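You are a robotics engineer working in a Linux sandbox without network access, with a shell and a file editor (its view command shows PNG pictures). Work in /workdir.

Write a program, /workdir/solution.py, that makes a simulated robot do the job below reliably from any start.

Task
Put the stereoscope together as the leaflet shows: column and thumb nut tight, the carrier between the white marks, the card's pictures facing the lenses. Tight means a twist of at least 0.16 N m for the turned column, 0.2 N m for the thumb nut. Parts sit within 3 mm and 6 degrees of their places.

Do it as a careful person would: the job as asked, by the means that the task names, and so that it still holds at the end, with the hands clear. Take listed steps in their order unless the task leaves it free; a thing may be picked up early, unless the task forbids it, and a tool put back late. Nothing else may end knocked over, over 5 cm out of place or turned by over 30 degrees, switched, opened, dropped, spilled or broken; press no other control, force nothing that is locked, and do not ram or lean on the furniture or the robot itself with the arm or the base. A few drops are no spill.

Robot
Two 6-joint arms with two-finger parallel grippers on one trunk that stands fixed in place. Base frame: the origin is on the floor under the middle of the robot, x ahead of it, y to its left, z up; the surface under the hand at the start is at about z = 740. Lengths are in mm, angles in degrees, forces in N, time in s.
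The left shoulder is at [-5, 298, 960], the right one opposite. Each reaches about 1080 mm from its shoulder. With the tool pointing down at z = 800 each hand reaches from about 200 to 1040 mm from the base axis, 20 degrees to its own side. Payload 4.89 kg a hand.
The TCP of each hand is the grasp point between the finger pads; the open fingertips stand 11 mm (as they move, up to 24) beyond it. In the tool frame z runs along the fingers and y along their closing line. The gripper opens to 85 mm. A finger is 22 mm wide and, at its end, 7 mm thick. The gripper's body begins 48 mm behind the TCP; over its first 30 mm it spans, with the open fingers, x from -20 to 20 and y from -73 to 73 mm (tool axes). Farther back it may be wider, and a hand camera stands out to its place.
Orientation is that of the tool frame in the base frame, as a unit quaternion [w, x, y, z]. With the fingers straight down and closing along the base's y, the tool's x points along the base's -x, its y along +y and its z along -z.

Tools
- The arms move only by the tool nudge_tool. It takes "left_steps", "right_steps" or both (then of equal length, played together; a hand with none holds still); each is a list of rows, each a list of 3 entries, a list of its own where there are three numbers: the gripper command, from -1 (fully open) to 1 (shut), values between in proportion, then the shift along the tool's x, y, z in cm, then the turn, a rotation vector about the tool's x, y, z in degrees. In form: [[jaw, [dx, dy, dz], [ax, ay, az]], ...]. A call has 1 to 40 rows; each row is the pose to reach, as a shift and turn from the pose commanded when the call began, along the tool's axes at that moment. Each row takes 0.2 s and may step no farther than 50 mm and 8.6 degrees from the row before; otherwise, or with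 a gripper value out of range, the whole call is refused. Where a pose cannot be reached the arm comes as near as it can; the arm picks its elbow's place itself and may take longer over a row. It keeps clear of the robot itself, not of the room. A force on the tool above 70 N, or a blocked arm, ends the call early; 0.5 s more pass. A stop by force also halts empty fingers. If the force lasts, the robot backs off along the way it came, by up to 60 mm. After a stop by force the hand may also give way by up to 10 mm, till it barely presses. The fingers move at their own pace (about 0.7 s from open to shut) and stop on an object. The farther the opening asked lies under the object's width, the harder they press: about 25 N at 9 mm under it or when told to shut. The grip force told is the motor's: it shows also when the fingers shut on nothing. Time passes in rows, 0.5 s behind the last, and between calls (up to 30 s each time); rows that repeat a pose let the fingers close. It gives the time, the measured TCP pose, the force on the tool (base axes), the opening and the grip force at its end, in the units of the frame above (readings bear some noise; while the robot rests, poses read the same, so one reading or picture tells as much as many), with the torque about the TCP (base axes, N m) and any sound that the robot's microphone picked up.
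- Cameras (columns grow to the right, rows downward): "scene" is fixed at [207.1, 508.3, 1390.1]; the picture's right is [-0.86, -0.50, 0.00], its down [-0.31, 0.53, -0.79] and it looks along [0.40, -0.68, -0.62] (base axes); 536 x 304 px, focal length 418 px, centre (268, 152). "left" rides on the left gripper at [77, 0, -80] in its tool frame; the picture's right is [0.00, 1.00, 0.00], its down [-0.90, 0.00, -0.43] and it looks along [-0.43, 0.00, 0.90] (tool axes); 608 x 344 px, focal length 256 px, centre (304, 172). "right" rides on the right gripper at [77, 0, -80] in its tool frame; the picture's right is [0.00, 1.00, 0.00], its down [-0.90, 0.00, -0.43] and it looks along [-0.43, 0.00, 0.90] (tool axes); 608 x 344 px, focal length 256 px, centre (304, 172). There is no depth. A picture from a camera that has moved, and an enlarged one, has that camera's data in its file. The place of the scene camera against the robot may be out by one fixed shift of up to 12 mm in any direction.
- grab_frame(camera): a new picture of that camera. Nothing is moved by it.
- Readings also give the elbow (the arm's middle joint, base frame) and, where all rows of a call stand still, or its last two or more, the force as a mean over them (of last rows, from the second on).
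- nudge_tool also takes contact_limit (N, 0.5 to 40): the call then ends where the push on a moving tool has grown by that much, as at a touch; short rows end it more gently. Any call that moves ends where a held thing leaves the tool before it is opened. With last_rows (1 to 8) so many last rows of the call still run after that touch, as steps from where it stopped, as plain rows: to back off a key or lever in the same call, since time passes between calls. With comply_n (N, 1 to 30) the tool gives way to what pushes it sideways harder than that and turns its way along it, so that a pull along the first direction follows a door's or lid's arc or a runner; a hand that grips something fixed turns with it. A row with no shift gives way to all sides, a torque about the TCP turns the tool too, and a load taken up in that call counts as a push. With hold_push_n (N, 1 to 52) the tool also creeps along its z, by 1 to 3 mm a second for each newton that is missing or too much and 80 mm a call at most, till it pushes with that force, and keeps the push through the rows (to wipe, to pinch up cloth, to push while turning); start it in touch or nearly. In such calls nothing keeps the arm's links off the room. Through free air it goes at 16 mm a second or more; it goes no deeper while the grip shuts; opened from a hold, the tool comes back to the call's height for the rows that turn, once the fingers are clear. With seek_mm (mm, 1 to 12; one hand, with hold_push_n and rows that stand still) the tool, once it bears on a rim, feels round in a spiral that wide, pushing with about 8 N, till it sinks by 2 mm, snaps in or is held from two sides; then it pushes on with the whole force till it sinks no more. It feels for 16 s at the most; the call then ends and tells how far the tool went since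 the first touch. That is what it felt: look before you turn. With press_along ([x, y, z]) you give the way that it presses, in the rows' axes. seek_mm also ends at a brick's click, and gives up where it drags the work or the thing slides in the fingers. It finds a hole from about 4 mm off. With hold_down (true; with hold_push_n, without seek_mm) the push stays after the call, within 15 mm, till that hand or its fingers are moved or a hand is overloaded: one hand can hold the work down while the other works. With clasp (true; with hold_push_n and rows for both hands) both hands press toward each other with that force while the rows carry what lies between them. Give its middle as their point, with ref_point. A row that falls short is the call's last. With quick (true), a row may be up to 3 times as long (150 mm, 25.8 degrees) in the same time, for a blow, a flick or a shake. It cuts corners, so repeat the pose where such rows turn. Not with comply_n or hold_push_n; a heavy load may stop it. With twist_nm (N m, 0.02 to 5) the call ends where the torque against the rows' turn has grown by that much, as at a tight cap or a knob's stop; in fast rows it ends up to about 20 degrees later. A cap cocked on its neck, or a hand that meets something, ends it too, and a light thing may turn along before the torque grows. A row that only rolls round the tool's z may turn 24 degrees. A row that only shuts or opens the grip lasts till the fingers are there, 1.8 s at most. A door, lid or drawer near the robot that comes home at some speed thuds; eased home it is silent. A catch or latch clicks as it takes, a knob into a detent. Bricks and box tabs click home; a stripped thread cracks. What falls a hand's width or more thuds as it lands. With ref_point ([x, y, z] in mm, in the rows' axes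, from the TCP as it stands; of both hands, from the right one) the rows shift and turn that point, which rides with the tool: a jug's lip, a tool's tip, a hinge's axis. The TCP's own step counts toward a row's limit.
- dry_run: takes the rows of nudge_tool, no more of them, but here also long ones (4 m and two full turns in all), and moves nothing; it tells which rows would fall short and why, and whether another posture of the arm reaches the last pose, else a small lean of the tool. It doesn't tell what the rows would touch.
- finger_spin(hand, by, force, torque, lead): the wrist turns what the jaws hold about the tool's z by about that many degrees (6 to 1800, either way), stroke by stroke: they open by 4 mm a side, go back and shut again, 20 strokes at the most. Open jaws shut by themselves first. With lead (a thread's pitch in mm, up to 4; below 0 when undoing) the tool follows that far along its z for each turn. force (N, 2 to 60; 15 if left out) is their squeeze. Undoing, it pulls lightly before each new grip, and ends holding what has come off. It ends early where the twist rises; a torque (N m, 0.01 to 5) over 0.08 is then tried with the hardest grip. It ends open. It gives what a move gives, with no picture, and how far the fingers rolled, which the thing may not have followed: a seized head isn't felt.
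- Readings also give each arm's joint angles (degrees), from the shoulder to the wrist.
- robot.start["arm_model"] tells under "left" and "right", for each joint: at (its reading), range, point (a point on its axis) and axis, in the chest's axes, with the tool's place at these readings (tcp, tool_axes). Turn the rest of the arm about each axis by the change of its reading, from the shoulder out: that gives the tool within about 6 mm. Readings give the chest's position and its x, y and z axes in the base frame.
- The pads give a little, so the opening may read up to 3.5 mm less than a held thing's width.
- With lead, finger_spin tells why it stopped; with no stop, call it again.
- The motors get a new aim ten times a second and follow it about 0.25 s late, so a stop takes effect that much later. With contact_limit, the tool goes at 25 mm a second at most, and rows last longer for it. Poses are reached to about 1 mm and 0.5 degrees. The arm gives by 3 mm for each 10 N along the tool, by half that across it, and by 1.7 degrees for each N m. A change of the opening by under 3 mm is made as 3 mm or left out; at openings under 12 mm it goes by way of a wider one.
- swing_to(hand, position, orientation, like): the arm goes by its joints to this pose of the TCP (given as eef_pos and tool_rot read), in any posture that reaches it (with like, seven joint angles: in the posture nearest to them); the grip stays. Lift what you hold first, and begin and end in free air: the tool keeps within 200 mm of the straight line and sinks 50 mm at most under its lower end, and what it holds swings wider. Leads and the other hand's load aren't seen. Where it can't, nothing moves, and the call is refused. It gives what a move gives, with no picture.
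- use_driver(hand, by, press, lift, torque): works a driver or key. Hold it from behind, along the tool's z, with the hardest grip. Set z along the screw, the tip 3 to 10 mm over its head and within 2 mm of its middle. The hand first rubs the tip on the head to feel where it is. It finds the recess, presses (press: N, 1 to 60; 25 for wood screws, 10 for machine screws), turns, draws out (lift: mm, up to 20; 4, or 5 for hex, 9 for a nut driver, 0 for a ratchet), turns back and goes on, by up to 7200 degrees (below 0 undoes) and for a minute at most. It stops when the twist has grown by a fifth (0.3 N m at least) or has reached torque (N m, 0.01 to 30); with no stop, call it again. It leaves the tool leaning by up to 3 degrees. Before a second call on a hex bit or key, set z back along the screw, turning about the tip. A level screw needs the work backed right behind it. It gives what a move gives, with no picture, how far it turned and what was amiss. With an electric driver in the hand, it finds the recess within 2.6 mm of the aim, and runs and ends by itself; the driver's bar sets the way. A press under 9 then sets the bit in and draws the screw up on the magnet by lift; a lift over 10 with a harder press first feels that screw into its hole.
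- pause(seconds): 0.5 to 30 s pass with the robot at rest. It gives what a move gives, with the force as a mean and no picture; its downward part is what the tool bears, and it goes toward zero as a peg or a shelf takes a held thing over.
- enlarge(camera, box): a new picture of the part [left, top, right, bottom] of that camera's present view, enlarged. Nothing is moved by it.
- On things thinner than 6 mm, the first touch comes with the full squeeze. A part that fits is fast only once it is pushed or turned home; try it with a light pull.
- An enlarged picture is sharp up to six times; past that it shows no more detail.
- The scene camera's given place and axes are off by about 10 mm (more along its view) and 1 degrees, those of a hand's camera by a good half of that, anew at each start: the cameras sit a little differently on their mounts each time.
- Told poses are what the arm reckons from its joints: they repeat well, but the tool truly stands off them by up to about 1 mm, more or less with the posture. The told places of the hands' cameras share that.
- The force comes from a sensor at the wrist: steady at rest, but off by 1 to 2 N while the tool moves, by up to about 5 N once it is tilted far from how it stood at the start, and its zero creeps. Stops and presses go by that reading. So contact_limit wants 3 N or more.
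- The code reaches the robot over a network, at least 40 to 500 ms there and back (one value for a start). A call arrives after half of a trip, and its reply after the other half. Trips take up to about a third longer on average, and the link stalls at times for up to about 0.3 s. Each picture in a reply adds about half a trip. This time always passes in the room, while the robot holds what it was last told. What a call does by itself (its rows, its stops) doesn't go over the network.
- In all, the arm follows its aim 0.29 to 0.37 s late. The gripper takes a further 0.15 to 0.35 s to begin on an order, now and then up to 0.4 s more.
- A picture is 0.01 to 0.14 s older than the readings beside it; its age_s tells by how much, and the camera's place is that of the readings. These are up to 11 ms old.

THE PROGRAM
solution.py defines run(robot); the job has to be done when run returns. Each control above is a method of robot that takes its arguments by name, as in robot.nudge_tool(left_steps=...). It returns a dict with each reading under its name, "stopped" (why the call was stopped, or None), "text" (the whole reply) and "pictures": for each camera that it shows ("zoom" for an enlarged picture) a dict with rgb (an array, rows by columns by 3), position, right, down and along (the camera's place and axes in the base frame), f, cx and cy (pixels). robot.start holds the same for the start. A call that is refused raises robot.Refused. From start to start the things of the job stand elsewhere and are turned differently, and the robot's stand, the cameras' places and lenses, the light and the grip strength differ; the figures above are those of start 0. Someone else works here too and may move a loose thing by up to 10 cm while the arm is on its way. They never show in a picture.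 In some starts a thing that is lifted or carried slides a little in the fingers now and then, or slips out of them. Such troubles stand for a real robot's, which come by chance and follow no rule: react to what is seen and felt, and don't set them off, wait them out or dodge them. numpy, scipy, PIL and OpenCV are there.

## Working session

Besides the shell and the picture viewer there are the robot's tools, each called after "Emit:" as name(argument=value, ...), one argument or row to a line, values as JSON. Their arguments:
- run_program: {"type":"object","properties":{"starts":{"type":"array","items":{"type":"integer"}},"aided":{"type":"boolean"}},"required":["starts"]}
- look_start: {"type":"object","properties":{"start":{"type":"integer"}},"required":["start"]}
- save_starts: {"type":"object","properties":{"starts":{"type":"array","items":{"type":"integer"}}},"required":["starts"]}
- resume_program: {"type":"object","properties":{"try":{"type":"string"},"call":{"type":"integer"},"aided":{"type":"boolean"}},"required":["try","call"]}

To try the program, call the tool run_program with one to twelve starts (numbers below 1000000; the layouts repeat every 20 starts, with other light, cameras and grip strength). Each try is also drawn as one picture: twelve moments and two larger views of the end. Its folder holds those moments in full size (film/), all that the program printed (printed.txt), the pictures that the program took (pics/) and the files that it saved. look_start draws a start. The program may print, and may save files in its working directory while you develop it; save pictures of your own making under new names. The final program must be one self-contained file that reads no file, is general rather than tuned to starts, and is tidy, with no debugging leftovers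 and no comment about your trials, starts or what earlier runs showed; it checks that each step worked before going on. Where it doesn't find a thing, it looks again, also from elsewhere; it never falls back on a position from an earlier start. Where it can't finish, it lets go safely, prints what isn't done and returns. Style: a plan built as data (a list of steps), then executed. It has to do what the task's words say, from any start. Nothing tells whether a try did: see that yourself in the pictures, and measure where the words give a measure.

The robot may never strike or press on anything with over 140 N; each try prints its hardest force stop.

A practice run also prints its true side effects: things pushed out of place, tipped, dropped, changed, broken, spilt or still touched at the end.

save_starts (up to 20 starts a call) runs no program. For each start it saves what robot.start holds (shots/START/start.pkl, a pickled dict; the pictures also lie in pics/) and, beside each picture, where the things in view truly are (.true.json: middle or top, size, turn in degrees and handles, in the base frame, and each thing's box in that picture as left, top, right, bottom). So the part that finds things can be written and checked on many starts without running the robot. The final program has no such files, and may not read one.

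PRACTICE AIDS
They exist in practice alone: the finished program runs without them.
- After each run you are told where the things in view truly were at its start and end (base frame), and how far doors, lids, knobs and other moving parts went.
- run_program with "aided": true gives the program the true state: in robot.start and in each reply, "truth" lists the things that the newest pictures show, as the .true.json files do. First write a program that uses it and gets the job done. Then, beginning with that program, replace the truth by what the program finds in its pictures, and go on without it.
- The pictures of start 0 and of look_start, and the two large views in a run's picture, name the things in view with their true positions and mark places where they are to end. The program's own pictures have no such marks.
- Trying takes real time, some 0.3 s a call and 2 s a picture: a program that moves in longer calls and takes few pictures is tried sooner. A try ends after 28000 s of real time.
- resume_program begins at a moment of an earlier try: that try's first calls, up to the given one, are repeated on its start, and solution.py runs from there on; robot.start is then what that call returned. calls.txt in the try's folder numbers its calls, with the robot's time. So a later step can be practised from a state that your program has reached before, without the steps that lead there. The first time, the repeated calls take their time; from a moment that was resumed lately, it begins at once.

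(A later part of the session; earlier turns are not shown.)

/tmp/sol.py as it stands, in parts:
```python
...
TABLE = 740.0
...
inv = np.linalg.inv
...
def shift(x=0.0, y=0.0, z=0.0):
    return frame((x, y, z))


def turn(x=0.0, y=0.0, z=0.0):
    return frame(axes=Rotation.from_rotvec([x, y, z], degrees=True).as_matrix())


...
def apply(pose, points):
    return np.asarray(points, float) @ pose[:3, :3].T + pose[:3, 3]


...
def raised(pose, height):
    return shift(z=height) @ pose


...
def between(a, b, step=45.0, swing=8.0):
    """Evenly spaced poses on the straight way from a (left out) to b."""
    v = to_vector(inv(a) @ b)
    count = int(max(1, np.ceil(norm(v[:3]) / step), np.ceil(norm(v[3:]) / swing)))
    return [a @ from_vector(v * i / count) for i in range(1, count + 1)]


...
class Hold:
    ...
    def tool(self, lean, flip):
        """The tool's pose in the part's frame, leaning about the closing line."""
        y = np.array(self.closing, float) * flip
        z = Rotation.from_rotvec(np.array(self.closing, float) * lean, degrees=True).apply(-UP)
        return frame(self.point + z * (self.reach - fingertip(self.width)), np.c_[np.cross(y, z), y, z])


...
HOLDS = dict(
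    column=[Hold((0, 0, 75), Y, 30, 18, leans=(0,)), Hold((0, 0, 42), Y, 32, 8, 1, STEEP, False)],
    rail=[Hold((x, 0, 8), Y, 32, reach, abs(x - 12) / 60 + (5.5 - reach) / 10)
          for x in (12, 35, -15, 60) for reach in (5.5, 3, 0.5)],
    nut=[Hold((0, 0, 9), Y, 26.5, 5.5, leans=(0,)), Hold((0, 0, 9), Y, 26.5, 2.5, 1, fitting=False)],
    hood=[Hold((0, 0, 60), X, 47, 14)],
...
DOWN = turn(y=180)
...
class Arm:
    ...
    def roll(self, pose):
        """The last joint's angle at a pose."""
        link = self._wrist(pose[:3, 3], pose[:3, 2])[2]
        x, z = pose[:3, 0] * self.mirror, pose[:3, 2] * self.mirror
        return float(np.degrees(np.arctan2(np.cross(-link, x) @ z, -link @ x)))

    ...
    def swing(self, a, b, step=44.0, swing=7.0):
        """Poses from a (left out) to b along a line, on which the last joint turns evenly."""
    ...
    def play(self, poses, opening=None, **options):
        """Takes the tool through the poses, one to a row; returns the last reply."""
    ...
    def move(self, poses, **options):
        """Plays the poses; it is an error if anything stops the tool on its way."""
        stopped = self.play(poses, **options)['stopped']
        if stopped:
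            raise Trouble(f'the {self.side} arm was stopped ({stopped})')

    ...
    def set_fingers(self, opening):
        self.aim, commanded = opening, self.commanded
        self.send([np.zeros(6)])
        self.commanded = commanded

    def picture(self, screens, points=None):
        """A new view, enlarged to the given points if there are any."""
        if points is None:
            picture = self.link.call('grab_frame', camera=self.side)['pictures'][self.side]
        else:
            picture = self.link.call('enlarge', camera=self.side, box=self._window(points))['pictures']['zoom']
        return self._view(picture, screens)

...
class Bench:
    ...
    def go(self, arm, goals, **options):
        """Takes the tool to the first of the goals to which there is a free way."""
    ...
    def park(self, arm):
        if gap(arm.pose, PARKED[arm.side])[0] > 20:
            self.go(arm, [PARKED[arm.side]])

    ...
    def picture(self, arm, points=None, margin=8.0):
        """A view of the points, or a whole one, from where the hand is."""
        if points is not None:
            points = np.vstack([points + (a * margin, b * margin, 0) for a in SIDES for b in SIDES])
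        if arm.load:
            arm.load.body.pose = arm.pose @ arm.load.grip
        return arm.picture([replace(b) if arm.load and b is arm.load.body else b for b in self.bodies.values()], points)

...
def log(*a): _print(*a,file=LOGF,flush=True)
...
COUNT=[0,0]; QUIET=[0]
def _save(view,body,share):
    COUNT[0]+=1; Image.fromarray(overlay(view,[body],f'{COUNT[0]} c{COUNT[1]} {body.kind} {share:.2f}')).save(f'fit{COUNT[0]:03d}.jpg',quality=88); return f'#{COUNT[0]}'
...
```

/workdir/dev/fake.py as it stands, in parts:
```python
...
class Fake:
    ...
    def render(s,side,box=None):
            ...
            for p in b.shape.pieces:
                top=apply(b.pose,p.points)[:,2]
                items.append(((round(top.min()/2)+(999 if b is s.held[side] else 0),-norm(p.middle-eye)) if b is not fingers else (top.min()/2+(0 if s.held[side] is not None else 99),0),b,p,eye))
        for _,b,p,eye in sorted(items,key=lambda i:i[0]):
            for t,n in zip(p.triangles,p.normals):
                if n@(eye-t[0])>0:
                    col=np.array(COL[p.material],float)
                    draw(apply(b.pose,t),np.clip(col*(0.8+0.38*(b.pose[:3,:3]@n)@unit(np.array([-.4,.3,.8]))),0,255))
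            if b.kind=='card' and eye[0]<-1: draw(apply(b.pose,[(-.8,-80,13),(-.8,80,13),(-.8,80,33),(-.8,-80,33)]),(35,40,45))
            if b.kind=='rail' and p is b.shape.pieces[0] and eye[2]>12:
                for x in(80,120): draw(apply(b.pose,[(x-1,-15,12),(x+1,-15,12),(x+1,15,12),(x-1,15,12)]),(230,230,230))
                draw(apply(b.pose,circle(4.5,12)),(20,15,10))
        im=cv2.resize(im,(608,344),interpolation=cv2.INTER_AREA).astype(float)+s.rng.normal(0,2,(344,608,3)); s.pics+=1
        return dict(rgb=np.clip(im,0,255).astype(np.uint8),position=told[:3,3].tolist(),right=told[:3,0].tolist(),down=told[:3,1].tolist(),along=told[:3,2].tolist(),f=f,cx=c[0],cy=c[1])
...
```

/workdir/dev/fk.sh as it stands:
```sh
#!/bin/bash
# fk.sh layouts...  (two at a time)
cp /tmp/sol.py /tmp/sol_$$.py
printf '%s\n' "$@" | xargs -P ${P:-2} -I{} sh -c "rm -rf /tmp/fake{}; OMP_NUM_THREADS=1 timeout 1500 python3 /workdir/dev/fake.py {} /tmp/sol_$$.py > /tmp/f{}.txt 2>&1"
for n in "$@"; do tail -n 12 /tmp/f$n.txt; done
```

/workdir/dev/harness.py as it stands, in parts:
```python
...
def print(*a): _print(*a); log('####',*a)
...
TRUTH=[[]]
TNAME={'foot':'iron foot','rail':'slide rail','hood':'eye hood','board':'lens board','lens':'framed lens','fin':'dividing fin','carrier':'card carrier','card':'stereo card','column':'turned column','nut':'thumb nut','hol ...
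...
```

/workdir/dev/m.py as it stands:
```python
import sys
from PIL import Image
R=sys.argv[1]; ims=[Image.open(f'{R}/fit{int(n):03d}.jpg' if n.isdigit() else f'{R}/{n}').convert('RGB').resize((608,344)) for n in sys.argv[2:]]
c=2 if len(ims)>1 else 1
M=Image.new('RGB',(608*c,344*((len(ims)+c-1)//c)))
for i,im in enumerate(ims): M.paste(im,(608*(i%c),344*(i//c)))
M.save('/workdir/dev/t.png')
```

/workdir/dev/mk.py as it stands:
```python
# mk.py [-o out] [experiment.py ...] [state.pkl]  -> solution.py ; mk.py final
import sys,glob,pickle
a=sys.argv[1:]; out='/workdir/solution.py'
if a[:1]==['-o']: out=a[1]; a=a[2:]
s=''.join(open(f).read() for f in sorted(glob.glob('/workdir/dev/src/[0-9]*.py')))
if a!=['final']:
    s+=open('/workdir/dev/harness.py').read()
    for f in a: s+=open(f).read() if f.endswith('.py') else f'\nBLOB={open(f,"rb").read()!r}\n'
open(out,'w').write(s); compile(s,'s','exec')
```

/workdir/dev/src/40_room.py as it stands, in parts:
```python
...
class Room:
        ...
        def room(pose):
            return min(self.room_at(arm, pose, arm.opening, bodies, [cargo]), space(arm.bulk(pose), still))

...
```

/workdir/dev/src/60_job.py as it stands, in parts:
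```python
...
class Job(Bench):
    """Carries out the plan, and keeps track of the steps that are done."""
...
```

```bash
cd /workdir; tail -n 40 /tmp/fake9/log.txt | grep -E "call|card" | cut -c1-150; python3 dev/m.py /tmp/fake9 100 98
```

```text
    call340 t=679.0 r  {'contact_limit': 8} pos=[479.1, -132.1, 1015.3] F=[0, 0, 0] T=0 o=1.9  
    call341 t=684.8 r  {'contact_limit': 3.5} pos=[479.1, -132.1, 976.5] F=[0, 0, 0] T=0 o=1.9 the force on the tool changed by as much as was asked 
    call342 t=687.0 r  {} pos=[479.4, -131.6, 976.4] F=[0, 0, 0] T=0 o=20.0  
    call343 t=689.2 r  {} pos=[479.9, -131.3, 1046.5] F=[0, 0, 0] T=0 o=20.0  
  examine#85 card n=1 e=0.82 c=0.95 facing=0.00 d=[-0.   0.2  0.1  0.  -0.   0. ] at=[ 479.1 -132.2  884.1] yaw=-179.9 tilt=0.0 ERR=[ 0.1 -0.2  0.6] T
  examine#86 card n=1 e=0.83 c=0.95 facing=0.00 d=[0.  0.4 2.5 0.4 0.  0.1] at=[ 479.1 -132.4  886.8] yaw=-179.9 tilt=0.3 ERR=[ 0.1 -0.2  3.3] T-180/0
  fits: card True [-0.   0.2  0.1  0.  -0.   0. ] 
===== inspect t 689.7 call 344
    call345 t=691.9 r  {'quick': True} pos=[643.4, -144.9, 1019.4] F=[0, 0, 0] T=0 o=20.0  
    call347 t=695.2 r  {'quick': True} pos=[657.0, -131.7, 1019.2] F=[0, 0, 0] T=0 o=20.0  
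    call349 t=697.9 r  {'quick': True} pos=[491.6, -132.1, 1025.9] F=[0, 0, 0] T=0 o=20.0  
    call351 t=701.2 r  {'quick': True} pos=[477.9, -145.3, 1025.7] F=[0, 0, 0] T=0 o=20.0  
    call353 t=704.5 r  {'quick': True} pos=[529.2, -133.1, 1027.0] F=[0, 0, 0] T=0 o=20.0  
  examine#100 card n=5 e=0.85 c=0.76 facing=0.09 d=[ 0.1 -0.   0.   0.  -0.   0.1] at=[ 479. -132.  884.] yaw=-179.8 tilt=0.0 ERR=[0.  0.  0.5] T-180/
  examine#101 card n=5 e=0.85 c=0.76 facing=0.09 d=[ 0.  -0.2 -0.1  0.  -0.   0. ] at=[ 479. -132.  884.] yaw=-179.8 tilt=0.0 ERR=[0.  0.  0.5] T-180/
  fits: card True [ 0.1 -0.   0.   0.  -0.   0.1] 
    call355 t=708.4 r  {'quick': True} pos=[401.8, -310.5, 1115.0] F=[0, 0, 0] T=0 o=20.0  
    call356 t=710.2 r  {'quick': True} pos=[380.3, -340.1, 1129.8] F=[0, 0, 0] T=0 o=20.0  
```

View /workdir/dev/t.png

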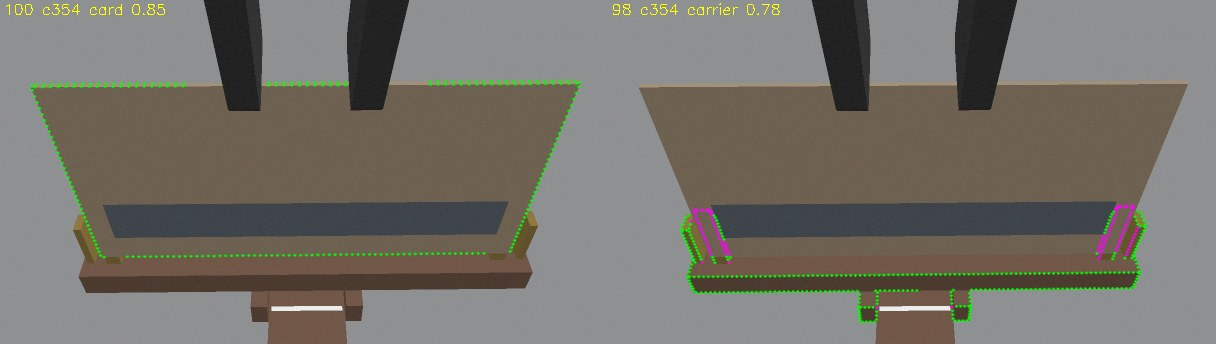

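```bash
cd /workdir; cat > /tmp/x1.py <<'E'

_facing=facing
def facing(card,views):
    vs=[round(_facing(card,[v]),2) for v in views]; log('   votes',vs)
    for v,x in zip(views,vs):
        if x<0: _save(v,card,x); log('neg',COUNT[0])
    return _facing(card,views)
E
python3 dev/mk.py -o /tmp/sol.py /tmp/x1.py; dev/fk.sh 9 10; grep -E "votes|neg" /tmp/fake{9,10}/log.txt; python3 dev/m.py /tmp/fake9 $(grep neg /tmp/fake9/log.txt | head -1 | cut -d' ' -f2)
```

```text
The stereoscope is put together.
FAKE END 9 placed 10 sim 710 calls 357 pics 117 cpu 126 []
The stereoscope is put together.
FAKE END 10 placed 10 sim 650 calls 335 pics 114 cpu 127 []
/tmp/fake9/log.txt:   votes [0.0, 0.0, np.float64(1.0), 0.0, 0.0, 0.0, 0.0, np.float64(1.0)]
/tmp/fake9/log.txt:   votes [0.0, 0.0, np.float64(1.0), 0.0, 0.0, 0.0, 0.0, np.float64(1.0)]
/tmp/fake9/log.txt:   votes [np.float64(0.85)]
/tmp/fake9/log.txt:   votes [np.float64(0.85)]
/tmp/fake9/log.txt:   votes [0.0]
/tmp/fake9/log.txt:   votes [0.0]
/tmp/fake9/log.txt:   votes [0.0]
/tmp/fake9/log.txt:   votes [0.0]
/tmp/fake9/log.txt:   votes [0.0, 0.0, np.float64(0.05), 0.0, np.float64(0.04)]
/tmp/fake9/log.txt:   votes [0.0, 0.0, np.float64(0.05), 0.0, np.float64(0.04)]
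/tmp/fake9/log.txt:   votes [0.0, 0.0, np.float64(0.05), 0.0, np.float64(0.04)]
/tmp/fake9/log.txt:   votes [0.0, 0.0, np.float64(0.05), 0.0, np.float64(0.04)]
/tmp/fake10/log.txt:   votes [0.0, 0.0, np.float64(1.0), 0.0, 0.0, 0.0, 0.0, np.float64(1.0)]
/tmp/fake10/log.txt:   votes [0.0, 0.0, np.float64(1.0), 0.0, 0.0, 0.0, 0.0, np.float64(1.0)]
/tmp/fake10/log.txt:   votes [np.float64(1.0)]
/tmp/fake10/log.txt:   votes [np.float64(1.0)]
/tmp/fake10/log.txt:   votes [0.0]
/tmp/fake10/log.txt:   votes [0.0]
/tmp/fake10/log.txt:   votes [0.0]
/tmp/fake10/log.txt:   votes [0.0]
/tmp/fake10/log.txt:   votes [0.0, 0.0, np.float64(1.0), 0.0, np.float64(0.71)]
/tmp/fake10/log.txt:   votes [0.0, 0.0, np.float64(1.0), 0.0, np.float64(0.71)]
/tmp/fake10/log.txt:   votes [0.0, 0.0, np.float64(1.0), 0.0, np.float64(0.71)]
/tmp/fake10/log.txt:   votes [0.0, 0.0, np.float64(1.0), 0.0, np.float64(0.71)]Traceback (most recent call last):
    fh = fp.fileno()
         ^^^^^^^^^
AttributeError: '_idat' object has no attribute 'fileno'

During handling of the above exception, another exception occurred:

Traceback (most recent call last):
  File "/workdir/dev/m.py", line 7, in <module>
    M.save('/workdir/dev/t.png')
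    ~~~~~~^^^^^^^^^^^^^^^^^^^^^^
ValueError: cannot write empty image
```

View /workdir/dev/t.png

```bash
cd /workdir; sed -i 's/(35,40,45))/(18,22,28))/' dev/fake.py; python3 dev/mk.py
```

```text
(no output)
```

Emit:
run_program(
  starts=[41],
  aided=true,
)

```text
start 41: the program ran to its end; ended at 636 s after 287 calls; force stops 0; side effects: none; picture: runs/028_start41/film.png
truly, at the start (base frame, mm): iron foot middle [572.0, -172.0, 759.0], turned -26.0 degrees; slide rail middle [911.0, -205.0, 751.0], turned -90.0 degrees; eye hood middle [574.0, 179.0, 771.0], turned 109.0 degrees; lens board middle [798.0, -88.0, 777.0], turned -51.0 degrees; framed lens middle [737.0, -399.0, 779.0], turned -11.0 degrees; framed lens middle [719.0, -488.0, 779.0], turned -11.0 degrees; dividing fin middle [747.0, -218.0, 770.0], turned 87.0 degrees; card carrier middle [827.0, 79.0, 769.0], turned -27.0 degrees; stereo card middle [797.0, -457.0, 790.0], turned -11.0 degrees; turned column middle [632.0, -306.0, 799.0], turned -74.0 degrees; thumb nut middle [534.0, -302.0, 747.0], turned -98.0 degrees; slotted holder middle [762.0, -450.0, 748.0], turned -101.0 degrees; new wheel middle [655.0, 325.0, 764.0], turned -90.0 degrees
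truly, at the end (base frame, mm): iron foot middle [572.0, -172.0, 759.0], turned -26.0 degrees; slide rail middle [569.0, -163.0, 871.0], turned 107.0 degrees; eye hood middle [607.0, -285.0, 903.0], turned 107.0 degrees; lens board middle [835.0, -136.0, 749.0], turned 131.0 degrees; framed lens middle [737.0, -399.0, 779.0], turned -11.0 degrees; framed lens middle [719.0, -488.0, 779.0], turned -11.0 degrees; dividing fin middle [747.0, -218.0, 770.0], turned 87.0 degrees; card carrier middle [827.0, 79.0, 769.0], turned -27.0 degrees; stereo card middle [797.0, -457.0, 790.0], turned -11.0 degrees; turned column middle [572.0, -172.0, 825.0], turned 116.0 degrees; thumb nut middle [572.0, -172.0, 879.0], turned 59.0 degrees
board: the right arm was stopped (stopped in row 8 (right hand): the held thing left the tool; the commanded pose is now the measured one)
board: there is no way to take the board
board: there is no way to take the board
board: there is no way to take the board
board: there is no way to take the board
Not done: board, lens 1, lens 2, fin, carrier, card
```

```bash
cd /workdir; grep -E "grip#|take:|lower|feel|=====|####|fits" runs/028_start41/log.txt | cut -c1-220; sed -n '/===== board/,$p' runs/028_start41/log.txt | head -70 | cut -c1-220
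```

```text
===== column t 37.7 call 23
  take: right (0, 0, 75) reach 18 lean 0 cost 0.00 opening 28.7 share 0.83 TRUE-in-tool=[-0.1 -0.3 20.2] est=[ 0.3  0.  22.1] T-74/0 est-16/0 
  grip#5 column share=0.83/0.83 change=[ 0.  0.  0. -0. -0. -0.] seen-grip=[ 0.   0.1 -0.1  0.1  0.2 -0. ] TRUE-in-tool=[ 0.7  0.2 20. ] est=[ 0.3  0.  22.1] T114/0 est172/0
  lower: 2.0 [ 0.4  0.4  2.   0.  -0.3  0.2] 
  fits: column True [ 0.1  0.2 -0.7  0.   0.1 -0. ] 
===== rail t 148.1 call 63
  take: right (12, 0, 8) reach 3 lean 0 cost 0.67 opening 32.0 share 0.85 TRUE-in-tool=[-2.2  0.2 16.3] est=[-1.9  0.  16.9] T-90/0 est-90/0 
  grip#13 rail share=0.88/0.85 change=[ 0. -0.  0.  0. -0.  0.] seen-grip=[ 0.2  0.1  0.1  0.   0.4 -0. ] TRUE-in-tool=[-2.1  0.4 16.8] est=[-1.9  0.  16.9] T120/0 est120/0
  lower: -0.2 [-0.4 -0.4 -0.2 -0.   0.1  0.1] 
  fits: rail True [-0.1 -0.3 -0.7 -0.  -0.1 -0. ] 
===== nut t 227.3 call 89
  take: right (0, 0, 9) reach 5.5 lean 0 cost 0.19 opening 26.4 share 0.90 TRUE-in-tool=[-0.7 -0.2 20.1] est=[ 0.1  0.  20.3] T-98/0 est-18/0 
  grip#21 nut share=0.88/0.90 change=[-0.  0.  0.  0.  0.  0.] seen-grip=[ 1.  -0.1 -0.9  0.  -0.8 -0. ] TRUE-in-tool=[ 0.2  0.3 20. ] est=[ 0.1  0.  20.3] T92/1 est172/0
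  lower: 7.2 [-0.1  0.1  7.2 -0.1  0.1 -0.1] 
  fits: nut True [-0.3 -0.1 -0.2  0.   0.  -0. ] 
===== hood t 368.9 call 158
  take: right (0, 0, 60) reach 14 lean 0 cost 0.02 opening 46.8 share 0.73 TRUE-in-tool=[-0.5 -0.1 37.1] est=[ 0.1  0.  37.1] T109/0 est109/0 
  grip#29 hood share=0.72/0.73 change=[-0.  0.  0.  0.  0.  0.] seen-grip=[-0.2  0.5 -1.   0.8  0.1 -0. ] TRUE-in-tool=[-0.   0.4 37.6] est=[ 0.1  0.  37.1] T107/0 est107/0
  lower: 0.4 [-0.3 -0.   0.4 -0.1 -0.   0.1] 
  fits: hood True [-0.5 -0.4 -0.  -0.   0.   0.1] 
===== board t 417.7 call 185
  take: right (0, 0, 69) reach 5 lean 0 cost 0.14 opening 13.9 share 0.80 TRUE-in-tool=[-0.2 -0.7 51.1] est=[ 0.   0.  51.7] T-51/1 est129/0 
  grip#37 board share=0.80/0.80 change=[ 0.  0.  0. -0. -0. -0.] seen-grip=[-0.8 -0.1 -0.4 -0.3  0.6  0.2] TRUE-in-tool=[-24.9 -54.5 306.9] est=[ 0.   0.  51.7] T131/93 est128/0
#### board: the right arm was stopped (stopped in row 8 (right hand): the held thing left the tool; the commanded pose is now the measured one)
===== board t 469.4 call 219
#### board: there is no way to take the board
===== board t 521.2 call 240
#### board: there is no way to take the board
===== board t 567.0 call 261
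#### board: there is no way to take the board
===== board t 612.1 call 282
#### board: there is no way to take the board
#### Not done: board, lens 1, lens 2, fin, carrier, card
===== board t 417.7 call 185
    call186 t=419.5 r  {'quick': True} pos=[584.9, -259.9, 981.1] F=[0.3, -0.6, 0.2] T=0.02 o=60.9  
    call188 t=422.4 r  {'quick': True} pos=[603.8, -264.8, 981.5] F=[-0.4, 0.0, 0.2] T=0.02 o=60.9  
  confirm#33 rail n=2 0.81 last=0.73 d=[-0.1 -0.2 -0.3 -0.2 -0.1 -0.2] at=[ 571.8 -172.3  859.7] yaw=107.0 tilt=0.2 ERR=[-0.1  0.3 -0.2] T107/0
    call190 t=426.7 r  {'quick': True} pos=[810.2, -94.2, 885.7] F=[0.9, -0.5, 0.7] T=0.01 o=60.9  
  examine#34 board n=1 e=0.84 c=0.50 d=[ 0.1 -0.5 -0.  -0.   0.1 -0.1] at=[797.1 -87.7 738.6] yaw=-50.6 tilt=0.2 ERR=[-0.8  0.3 -1.4] T-51/0
    call192 t=429.9 r  {'quick': True} pos=[797.2, -87.8, 896.4] F=[0.7, 0.0, 0.2] T=0.0 o=60.9  
    call193 t=431.5 r  {} pos=[797.2, -87.7, 896.4] F=[0.5, -0.1, 0.2] T=0.0 o=28.1  
  confirm#35 board n=2 0.79 last=0.75 d=[-0.4 -0.2  0.8 -0.  -0.1 -0.1] at=[797.5 -87.8 739.4] yaw=129.3 tilt=0.3 ERR=[-0.4  0.  -0.6] T-51/0
    call195 t=436.4 r  {'contact_limit': 5} pos=[797.4, -87.6, 828.0] F=[0.4, -0.3, 0.6] T=0.01 o=28.1  
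  confirm#36 board n=3 0.77 last=0.70 d=[-0.1  0.   0.  -0.   0.  -0. ] at=[797.5 -87.9 739.4] yaw=129.3 tilt=0.3 ERR=[-0.3 -0.1 -0.6] T-51/0
    call197 t=438.4 r pause {'seconds': 0.8} pos=[797.4, -87.6, 828.1] F=[0.3, -0.2, 0.4] T=0.01 o=28.1  
  weigh: -0.6 
    call198 t=440.0 r  {} pos=[797.4, -87.6, 828.1] F=[0.3, -0.1, 0.3] T=0.01 o=13.9  
  take: right (0, 0, 69) reach 5 lean 0 cost 0.14 opening 13.9 share 0.80 TRUE-in-tool=[-0.2 -0.7 51.1] est=[ 0.   0.  51.7] T-51/1 est129/0 
    call200 t=442.0 r  {} pos=[797.4, -87.5, 857.9] F=[0.4, -0.2, -0.3] T=0.0 o=13.9  
    call201 t=443.3 r pause {'seconds': 0.8} pos=[797.4, -87.5, 857.9] F=[0.2, -0.1, -0.1] T=0.01 o=13.9  
  weigh: 0.09 
    call202 t=446.1 r  {'quick': False} pos=[781.1, -107.8, 1055.7] F=[0.3, -0.7, 1.0] T=0.01 o=0.0 stopped in row 8 (right hand): the held thing left the tool; the commanded pose is now the ['heard: thud']
  grip#37 board share=0.80/0.80 change=[ 0.  0.  0. -0. -0. -0.] seen-grip=[-0.8 -0.1 -0.4 -0.3  0.6  0.2] TRUE-in-tool=[-24.9 -54.5 306.9] est=[ 0.   0.  51.7] T131/93 est128/0
#### board: the right arm was stopped (stopped in row 8 (right hand): the held thing left the tool; the commanded pose is now the measured one)
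    call203 t=447.1 r  {} pos=[781.2, -107.4, 1055.5] F=[0.7, -0.7, 0.5] T=0.01 o=0.0  
    call204 t=449.9 r  {'quick': True} pos=[449.7, -149.9, 1100.1] F=[0.7, 0.0, 0.5] T=0.0 o=0.0  
    call206 t=452.3 r  {'quick': True} pos=[450.1, -349.9, 1099.7] F=[0.2, -0.4, 0.4] T=0.02 o=0.0  
    call208 t=454.9 r  {'quick': True} pos=[700.4, -319.4, 1099.3] F=[0.2, 0.0, 0.7] T=0.01 o=0.0  
    call210 t=456.8 r  {'quick': True} pos=[790.1, -279.8, 1099.6] F=[0.2, -0.6, -0.2] T=0.01 o=0.0  
    call212 t=459.4 r  {'quick': True} pos=[720.3, -249.7, 1099.7] F=[0.6, -0.5, 0.3] T=0.01 o=0.0  
    call214 t=463.0 r  {'quick': True} pos=[719.7, -20.3, 1099.4] F=[0.2, -0.4, 0.7] T=0.02 o=0.0  
    call216 t=466.8 r  {'quick': True} pos=[619.7, 150.1, 1100.3] F=[0.6, -0.2, 0.7] T=-0.01 o=0.0  
    call218 t=469.4 r  {'quick': True} pos=[449.4, 59.4, 1100.3] F=[0.5, -0.2, 0.5] T=0.0 o=0.0  
  examine foot n=8 e=0.81 c=0.63 d=[ 1.5 -0.1  0.2  0.   0.1  0.1] at=[ 572.6 -171.8  740.4] yaw=-11.0 tilt=0.2 ERR=[0.6 0.1 0.4] T-26/0
  follow_rail: at=[ 572.4 -172.4  860.3] yaw=107.1 tilt=0.2 ERR=[0.4 0.1 0.3] T107/0 cpu=5.3
  examine holder n=8 e=0.61 c=0.66 d=[ 1.3 -0.5  1.2  0.  -0.   0.2] at=[ 763.7 -450.8  738.8] yaw=-11.0 tilt=0.3
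  examine leaflet n=8 e=0.68 c=0.76 d=[ 3.2 -1.6  0.9  0.1 -0.   0.4] at=[ 955.5 -241.1  741.1] yaw=-1.1 tilt=0.1
  examine carrier n=8 e=0.71 c=0.55 d=[ 1.4  0.1 -0.1 -0.1  0.1 -0.1] at=[827.2  80.1 738.9] yaw=-26.9 tilt=0.1 ERR=[ 0.2  1.1 -1.1] T-27/0
  examine board n=8 e=0.13 c=0.13 d=[-9.4  4.3 -0.1  0.  -0.   6.5] at=[800.2 -97.9 739.3] yaw=135.8 tilt=0.0 ERR=[-34.8  38.1  27.3] T131/93
  examine board n=8 e=0.43 c=0.53 d=[ 0.7  2.6  0.1 -0.   0.   1.2] at=[ 818.5 -114.9  740.1] yaw=-48.8 tilt=0.0 ERR=[-16.5  21.1  28.1] T131/93
  examine board n=8 e=0.20 c=0.19 d=[-9.2 -0.7 -0.2  0.   0.   0.7] at=[740.3 283.2 739.8] yaw=-89.3 tilt=0.0 ERR=[-94.7 419.2  27.8] T131/93
  examine board n=8 e=0.19 c=0.17 d=[-5.1  5.2  0.8  0.   0.   5. ] at=[775.4 279.7 740.8] yaw=-77.0 tilt=0.0 ERR=[-59.6 415.7  28.8] T131/93
  examine board n=8 e=0.77 c=0.57 d=[ 0.9  0.7 -2.   1.1  0.4  0.4] at=[ 811.4 -107.5  750.4] yaw=126.4 tilt=93.6 ERR=[ 0.5  0.5 -0.9] T131/93
  examine fin n=8 e=0.80 c=0.64 d=[ 0.7  1.1  0.2  0.  -0.  -0.5] at=[ 748.1 -218.5  738.9] yaw=-93.1 tilt=0.1 ERR=[ 1.1 -0.5 -1.1] T87/0
  examine card n=8 e=0.83 c=0.78 facing=1.51 d=[ 0.2  0.4  2.3  0.2 -0.1  0.2] at=[ 794.9 -455.8  745.1] yaw=-10.9 tilt=2.4 ERR=[-0.4  0.5 -0.5] T-11/0
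  examine lens n=8 e=0.67 c=0.66 d=[-0.2  0.7  0.4  0.5  0.9  0.5] at=[ 735.9 -397.9  743.2] yaw=-9.2 tilt=1.8 ERR=[-0.2  0.6 -2.8] T-11/0
  examine lens n=8 e=0.75 c=0.67 d=[ 1.5 -0.2  1.  -0.2 -0.4 -0.8] at=[ 720.1 -487.2  744.1] yaw=-10.0 tilt=0.1 ERR=[ 1.1  0.8 -1.9] T-11/0
  survey: wall -578.0 mount [ 1.47 -0.31 -4.83 -0.36  0.04  0.17] cpu=22.2
===== board t 469.4 call 219
    call220 t=493.1 r  {'quick': True} pos=[585.3, -247.4, 980.9] F=[0.5, 0.1, 0.8] T=0.0 o=0.0  
    call222 t=496.0 r  {'quick': True} pos=[604.3, -242.4, 981.0] F=[0.0, -0.2, 0.2] T=0.0 o=0.0  
  confirm#38 rail n=2 0.87 last=0.86 d=[ 0.5  0.4 -0.4 -0.   0.  -0. ] at=[ 571.8 -172.1  859.6] yaw=107.1 tilt=0.0 ERR=[-0.1  0.5 -0.4] T107/0
#### board: there is no way to take the board
    call224 t=498.8 r  {} pos=[604.3, -242.4, 981.0] F=[-0.3, 0.0, 0.4] T=0.01 o=0.0  
    call225 t=501.8 r  {'quick': True} pos=[449.9, -150.1, 1100.2] F=[0.1, -0.5, 0.4] T=0.01 o=0.0  
    call227 t=504.2 r  {'quick': True} pos=[450.2, -350.0, 1100.0] F=[-0.1, 0.2, 0.3] T=0.01 o=0.0  
    call229 t=506.8 r  {'quick': True} pos=[700.5, -320.0, 1100.4] F=[0.4, -0.2, 0.4] T=0.01 o=0.0  
    call231 t=508.7 r  {'quick': True} pos=[789.8, -279.1, 1100.3] F=[0.4, -0.7, 0.3] T=0.01 o=0.0  
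    call233 t=511.3 r  {'quick': True} pos=[720.0, -249.5, 1100.2] F=[0.5, -0.8, 0.1] T=0.01 o=0.0  
    call235 t=514.9 r  {'quick': True} pos=[720.0, -20.0, 1099.7] F=[0.6, -0.9, 0.7] T=0.01 o=0.0  
    call237 t=518.6 r  {'quick': True} pos=[619.7, 150.2, 1100.3] F=[0.3, -0.7, 0.6] T=0.0 o=0.0  
    call239 t=521.2 r  {'quick': True} pos=[449.9, 60.0, 1100.3] F=[0.6, -0.3, 1.0] T=0.01 o=0.0  
  examine foot n=8 e=0.78 c=0.64 d=[0.  0.2 0.2 0.  0.1 0.2] at=[ 572.7 -171.6  740.6] yaw=-10.8 tilt=0.3 ERR=[0.7 0.3 0.6] T-26/0
  follow_rail: at=[ 572.4 -172.3  860.5] yaw=107.0 tilt=0.2 ERR=[0.4 0.2 0.5] T107/0 cpu=6.8
  examine holder n=8 e=0.61 c=0.66 d=[-0.1  0.3  0.6  0.  -0.  -0.1] at=[ 763.6 -450.5  739.4] yaw=-11.0 tilt=0.3
  examine leaflet n=8 e=0.70 c=0.76 d=[-0.5 -0.4  0.8  0.  -0.   0. ] at=[ 955.  -241.5  741.9] yaw=-1.0 tilt=0.2
  examine carrier n=8 e=0.71 c=0.55 d=[ 0.1  0.5 -0.3 -0.   0.   0. ] at=[827.5  80.5 738.6] yaw=-26.9 tilt=0.2 ERR=[ 0.6  1.5 -1.4] T-27/0
  examine board n=8 e=0.77 c=0.57 d=[0.2 0.1 0.2 0.  0.1 0.1] at=[ 811.6 -107.6  750.2] yaw=125.4 tilt=93.7 ERR=[ 0.8  0.4 -1.2] T131/93
  examine fin n=8 e=0.79 c=0.64 d=[ 0.   0.2  0.2  0.  -0.  -0.4] at=[ 748.3 -218.5  739.1] yaw=-93.4 tilt=0.1 ERR=[ 1.2 -0.5 -0.9] T87/0
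  examine card n=8 e=0.82 c=0.77 facing=1.50 d=[-0.2  0.5  0.7  0.2 -0.1  0.1] at=[ 794.8 -455.3  745.8] yaw=-10.8 tilt=2.3 ERR=[-0.7  0.8  0.3] T-11/0
  examine lens n=8 e=0.67 c=0.66 d=[-0.6  0.3  0.5  0.1  0.5  0.2] at=[ 735.4 -397.5  743.7] yaw=-9.0 tilt=2.3 ERR=[-0.5  0.9 -2.3] T-11/0
  examine lens n=8 e=0.76 c=0.67 d=[-0.1  0.5  0.6  0.2 -0.1  0.3] at=[ 720.  -486.7  744.6] yaw=-9.7 tilt=0.2 ERR=[ 1.   1.2 -1.4] T-11/0
  survey: wall -578.0 mount [ 1.47 -0.31 -4.83 -0.36  0.04  0.17] cpu=14.4
```

View /workdir/runs/028_start41/film.png

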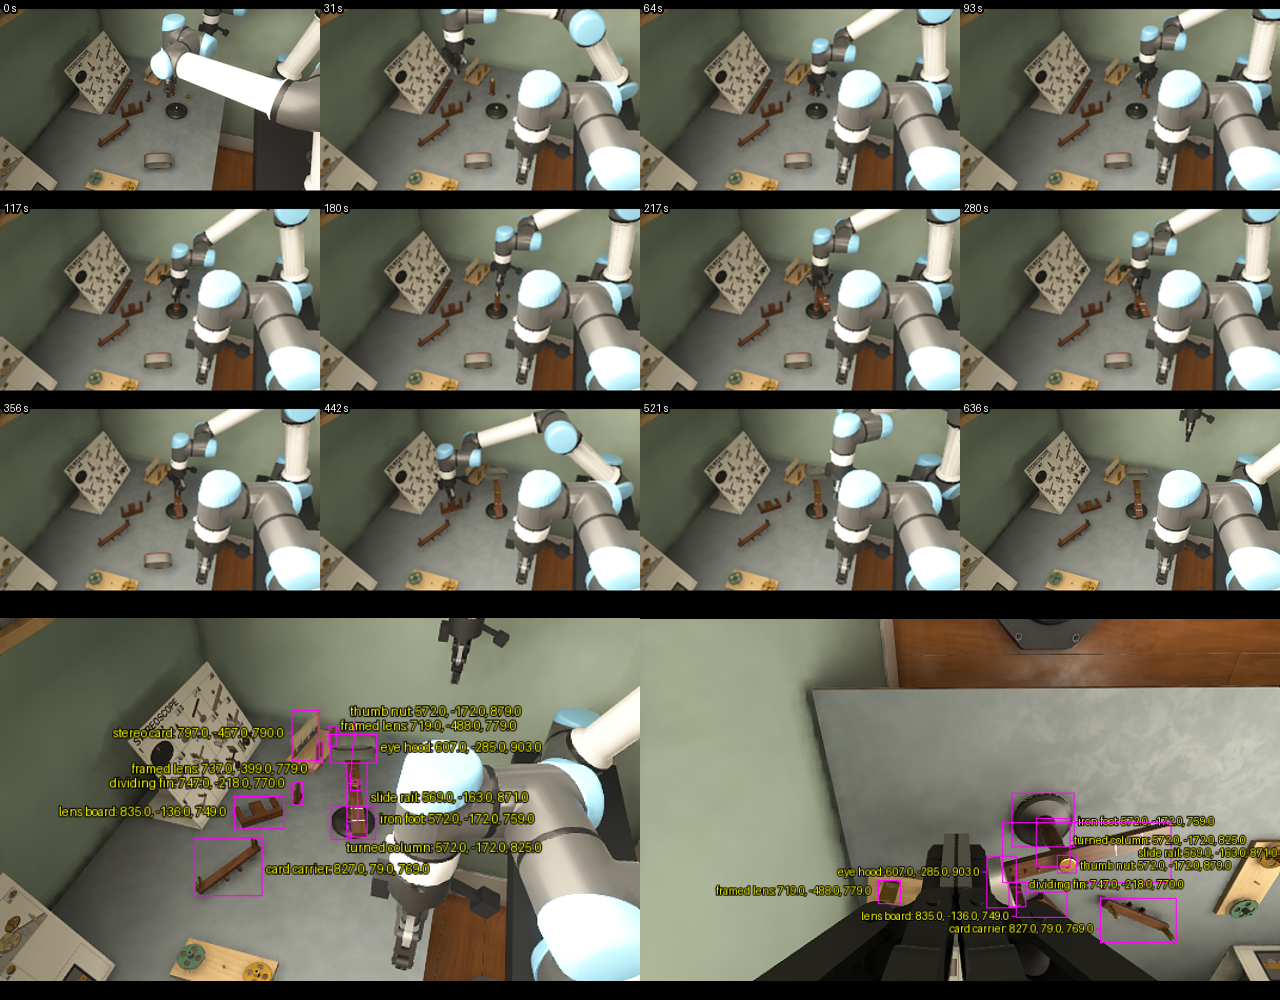

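```bash
cd /workdir; cat > dev/e9.py <<'E'

def run(robot):
    b=Job(robot); arm=b.right; b.room.wall=-570
    b.park(b.left); b.go(arm,[shift(650,-250,1100)@DOWN]); b.picture(arm)
    def tr(kind): return [t for t in TRUTH[0] if t['name']==TNAME[kind]][0]
    def rel(kind):
        t=tr(kind); return f"t={b.link.readings['time_s']} in-tool={apply(inv(arm.pose),t['centre']).round(1)} yaw={t['yaw']} tilt={t['tilt']} o={arm.opening} f={b.link.readings['right_finger_force']}"
    for kind,hold,n in (('column',HOLDS['column'][0],7),('fin',replace(HOLDS['fin'][0],reach=20),7),('nut',HOLDS['nut'][0],7)):
        for i in range(n):
            t=tr(kind)
            if t['tilt']>10: print(kind,'fallen',t); break
            pose=shift(*t['centre'][:2],TABLE)@turn(z=t['yaw'] if kind=='fin' else 0)
            goal=min((pose@q@hold.tool(0,1) for q in (turn(),turn(z=180))),key=lambda p:abs(arm.roll(p)))
            top=goal@shift(z=-70)
            if i==0: arm.move(arm.swing(arm.pose,raised(top,100))+between(raised(top,100),top),opening=hold.approach,quick=True); b.picture(arm)
            arm.move(between(arm.pose,top)+between(top,goal,15)+[goal],opening=hold.approach)
            arm.set_fingers(0); print(kind,i,'grip',rel(kind)); z0=tr(kind)['centre'][2]-arm.pose[2,3]
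            up=raised(goal,110 if kind!='column' else 60); side=shift(0,-90 if kind=='nut' else 80,0)@up
            lost=False
            for a,c in ((goal,up),(up,side),(side,up),(up,side),(side,up)):
                r=arm.play(between(a,c,30)+[c]); print('    ',rel(kind),r['stopped'] or '')
                if r['stopped'] or arm.opening<1: lost=True; break
            if not lost:
                dz=z0-(tr(kind)['centre'][2]-arm.pose[2,3]); arm.play(between(arm.pose,raised(goal,dz+1),15)+[raised(goal,dz+.5)]*2)
            arm.set_fingers(hold.approach); arm.move(between(arm.pose,raised(arm.pose,50),25))
        arm.move(between(arm.pose,raised(arm.pose,100),40)); arm.move(arm.swing(arm.pose,shift(650,-250,1100)@DOWN),quick=True); b.picture(arm)
E
python3 dev/mk.py dev/e9.py
```

```text
(no output)
```

Emit:
run_program(
  starts=[41],
  aided=true,
)

```text
start 41: the program ran to its end; ended at 357 s after 218 calls; force stops 0; side effects: none; picture: runs/029_start41/film.png
truly, at the start (base frame, mm): iron foot middle [572.0, -172.0, 759.0], turned -26.0 degrees; slide rail middle [911.0, -205.0, 751.0], turned -90.0 degrees; eye hood middle [574.0, 179.0, 771.0], turned 109.0 degrees; lens board middle [798.0, -88.0, 777.0], turned -51.0 degrees; framed lens middle [737.0, -399.0, 779.0], turned -11.0 degrees; framed lens middle [719.0, -488.0, 779.0], turned -11.0 degrees; dividing fin middle [747.0, -218.0, 770.0], turned 87.0 degrees; card carrier middle [827.0, 79.0, 769.0], turned -27.0 degrees; stereo card middle [797.0, -457.0, 790.0], turned -11.0 degrees; turned column middle [632.0, -306.0, 799.0], turned -74.0 degrees; thumb nut middle [534.0, -302.0, 747.0], turned -98.0 degrees; slotted holder middle [762.0, -450.0, 748.0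], turned -101.0 degrees; new wheel middle [655.0, 325.0, 764.0], turned -90.0 degrees
truly, at the end (base frame, mm): iron foot middle [572.0, -172.0, 759.0], turned -26.0 degrees; slide rail middle [911.0, -205.0, 751.0], turned -90.0 degrees; eye hood middle [574.0, 179.0, 771.0], turned 109.0 degrees; lens board middle [798.0, -88.0, 777.0], turned -51.0 degrees; framed lens middle [737.0, -399.0, 779.0], turned -11.0 degrees; framed lens middle [719.0, -488.0, 779.0], turned -11.0 degrees; dividing fin middle [806.0, -160.0, 747.0], turned 158.0 degrees; card carrier middle [827.0, 79.0, 769.0], turned -27.0 degrees; stereo card middle [797.0, -457.0, 790.0], turned -11.0 degrees; turned column middle [632.0, -307.0, 799.0], turned -79.0 degrees; thumb nut middle [533.0, -303.0, 747.0], turned -102.0 degrees; slotted holder middle [762.0, -450.0, 748.0], turned -101.0 degrees
  t=258.4 in-tool=[ 0.9  0.  19.8] yaw=-99.0 tilt=0 o=26.4 f=29.4 
     t=259.9 in-tool=[ 0.6  0.1 20.2] yaw=-99.0 tilt=0 o=26.4 f=30.2 
     t=261.5 in-tool=[ 0.4 -0.7 20.2] yaw=-100.0 tilt=0 o=26.4 f=30.3 
     t=263.0 in-tool=[ 0.9 -0.3 20. ] yaw=-100.0 tilt=0 o=26.4 f=29.6 
     t=264.6 in-tool=[ 0.6  0.1 19.8] yaw=-99.0 tilt=0 o=26.4 f=29.9 
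nut 2 grip t=273.2 in-tool=[ 0.3 -0.3 20.4] yaw=-99.0 tilt=0 o=26.4 f=30.1
     t=275.0 in-tool=[ 0.5  0.1 19.9] yaw=-100.0 tilt=0 o=26.4 f=29.9 
     t=276.5 in-tool=[ 1.2 -0.  20.4] yaw=-100.0 tilt=0 o=26.4 f=29.4 
     t=278.1 in-tool=[ 0.8 -0.6 19.7] yaw=-99.0 tilt=0 o=26.4 f=30.0 
     t=279.6 in-tool=[ 1.  -0.5 20.3] yaw=-99.0 tilt=0 o=26.4 f=29.6 
     t=281.2 in-tool=[ 0.5 -0.4 20.1] yaw=-99.0 tilt=0 o=26.4 f=29.7 
nut 3 grip t=290.1 in-tool=[-0.1  0.3 20.1] yaw=-101.0 tilt=0 o=26.4 f=30.7
     t=291.8 in-tool=[-0.5  0.5 20.2] yaw=-101.0 tilt=0 o=26.4 f=30.2 
     t=293.4 in-tool=[ 0.1 -0.3 19.7] yaw=-101.0 tilt=0 o=26.4 f=30.1 
     t=294.9 in-tool=[-0.1 -0.4 20.4] yaw=-101.0 tilt=0 o=26.4 f=30.1 
     t=296.4 in-tool=[ 0.3 -0.4 19.5] yaw=-101.0 tilt=0 o=26.4 f=29.5 
     t=298.0 in-tool=[-0.1 -0.1 20.2] yaw=-101.0 tilt=0 o=26.4 f=29.5 
nut 4 grip t=307.1 in-tool=[-0.  -0.2 19.9] yaw=-101.0 tilt=0 o=26.4 f=29.9
     t=308.8 in-tool=[ 0.6  0.1 20.1] yaw=-101.0 tilt=0 o=26.4 f=30.1 
     t=310.4 in-tool=[ 1.  -0.  20.4] yaw=-102.0 tilt=0 o=26.4 f=29.8 
     t=311.9 in-tool=[ 1.2 -0.2 19.5] yaw=-102.0 tilt=0 o=26.4 f=29.9 
     t=313.5 in-tool=[ 0.5  0.2 19.9] yaw=-102.0 tilt=0 o=26.4 f=30.3 
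     t=315.0 in-tool=[ 1.1 -0.7 20.3] yaw=-101.0 tilt=0 o=26.4 f=29.9 
nut 5 grip t=323.8 in-tool=[ 0.3 -0.3 19.5] yaw=-102.0 tilt=0 o=26.4 f=29.6
     t=325.5 in-tool=[ 0.2  0.  19.7] yaw=-102.0 tilt=0 o=26.4 f=29.6 
     t=327.1 in-tool=[ 1.  -0.5 20.8] yaw=-102.0 tilt=1 o=26.4 f=30.2 
     t=328.6 in-tool=[ 0.1  0.2 21.2] yaw=-102.0 tilt=1 o=26.4 f=29.9 
     t=330.2 in-tool=[ 0.5  0.  21.5] yaw=-102.0 tilt=1 o=26.4 f=29.3 
     t=331.7 in-tool=[ 0.2 -0.8 21.3] yaw=-103.0 tilt=0 o=26.4 f=29.7 
nut 6 grip t=340.4 in-tool=[-0.  -0.3 20.1] yaw=-102.0 tilt=0 o=26.4 f=29.5
     t=342.1 in-tool=[ 0.1  0.2 20.5] yaw=-102.0 tilt=0 o=26.4 f=29.8 
     t=343.7 in-tool=[ 0.2 -0.5 20.5] yaw=-102.0 tilt=0 o=26.4 f=30.3 
     t=345.2 in-tool=[ 0.2 -0.3 19.6] yaw=-101.0 tilt=0 o=26.4 f=29.9 
     t=346.8 in-tool=[ 0.6 -0.  20. ] yaw=-101.0 tilt=0 o=26.4 f=29.5 
     t=348.4 in-tool=[ 0.3 -0.6 19.5] yaw=-101.0 tilt=0 o=26.4 f=29.9
```

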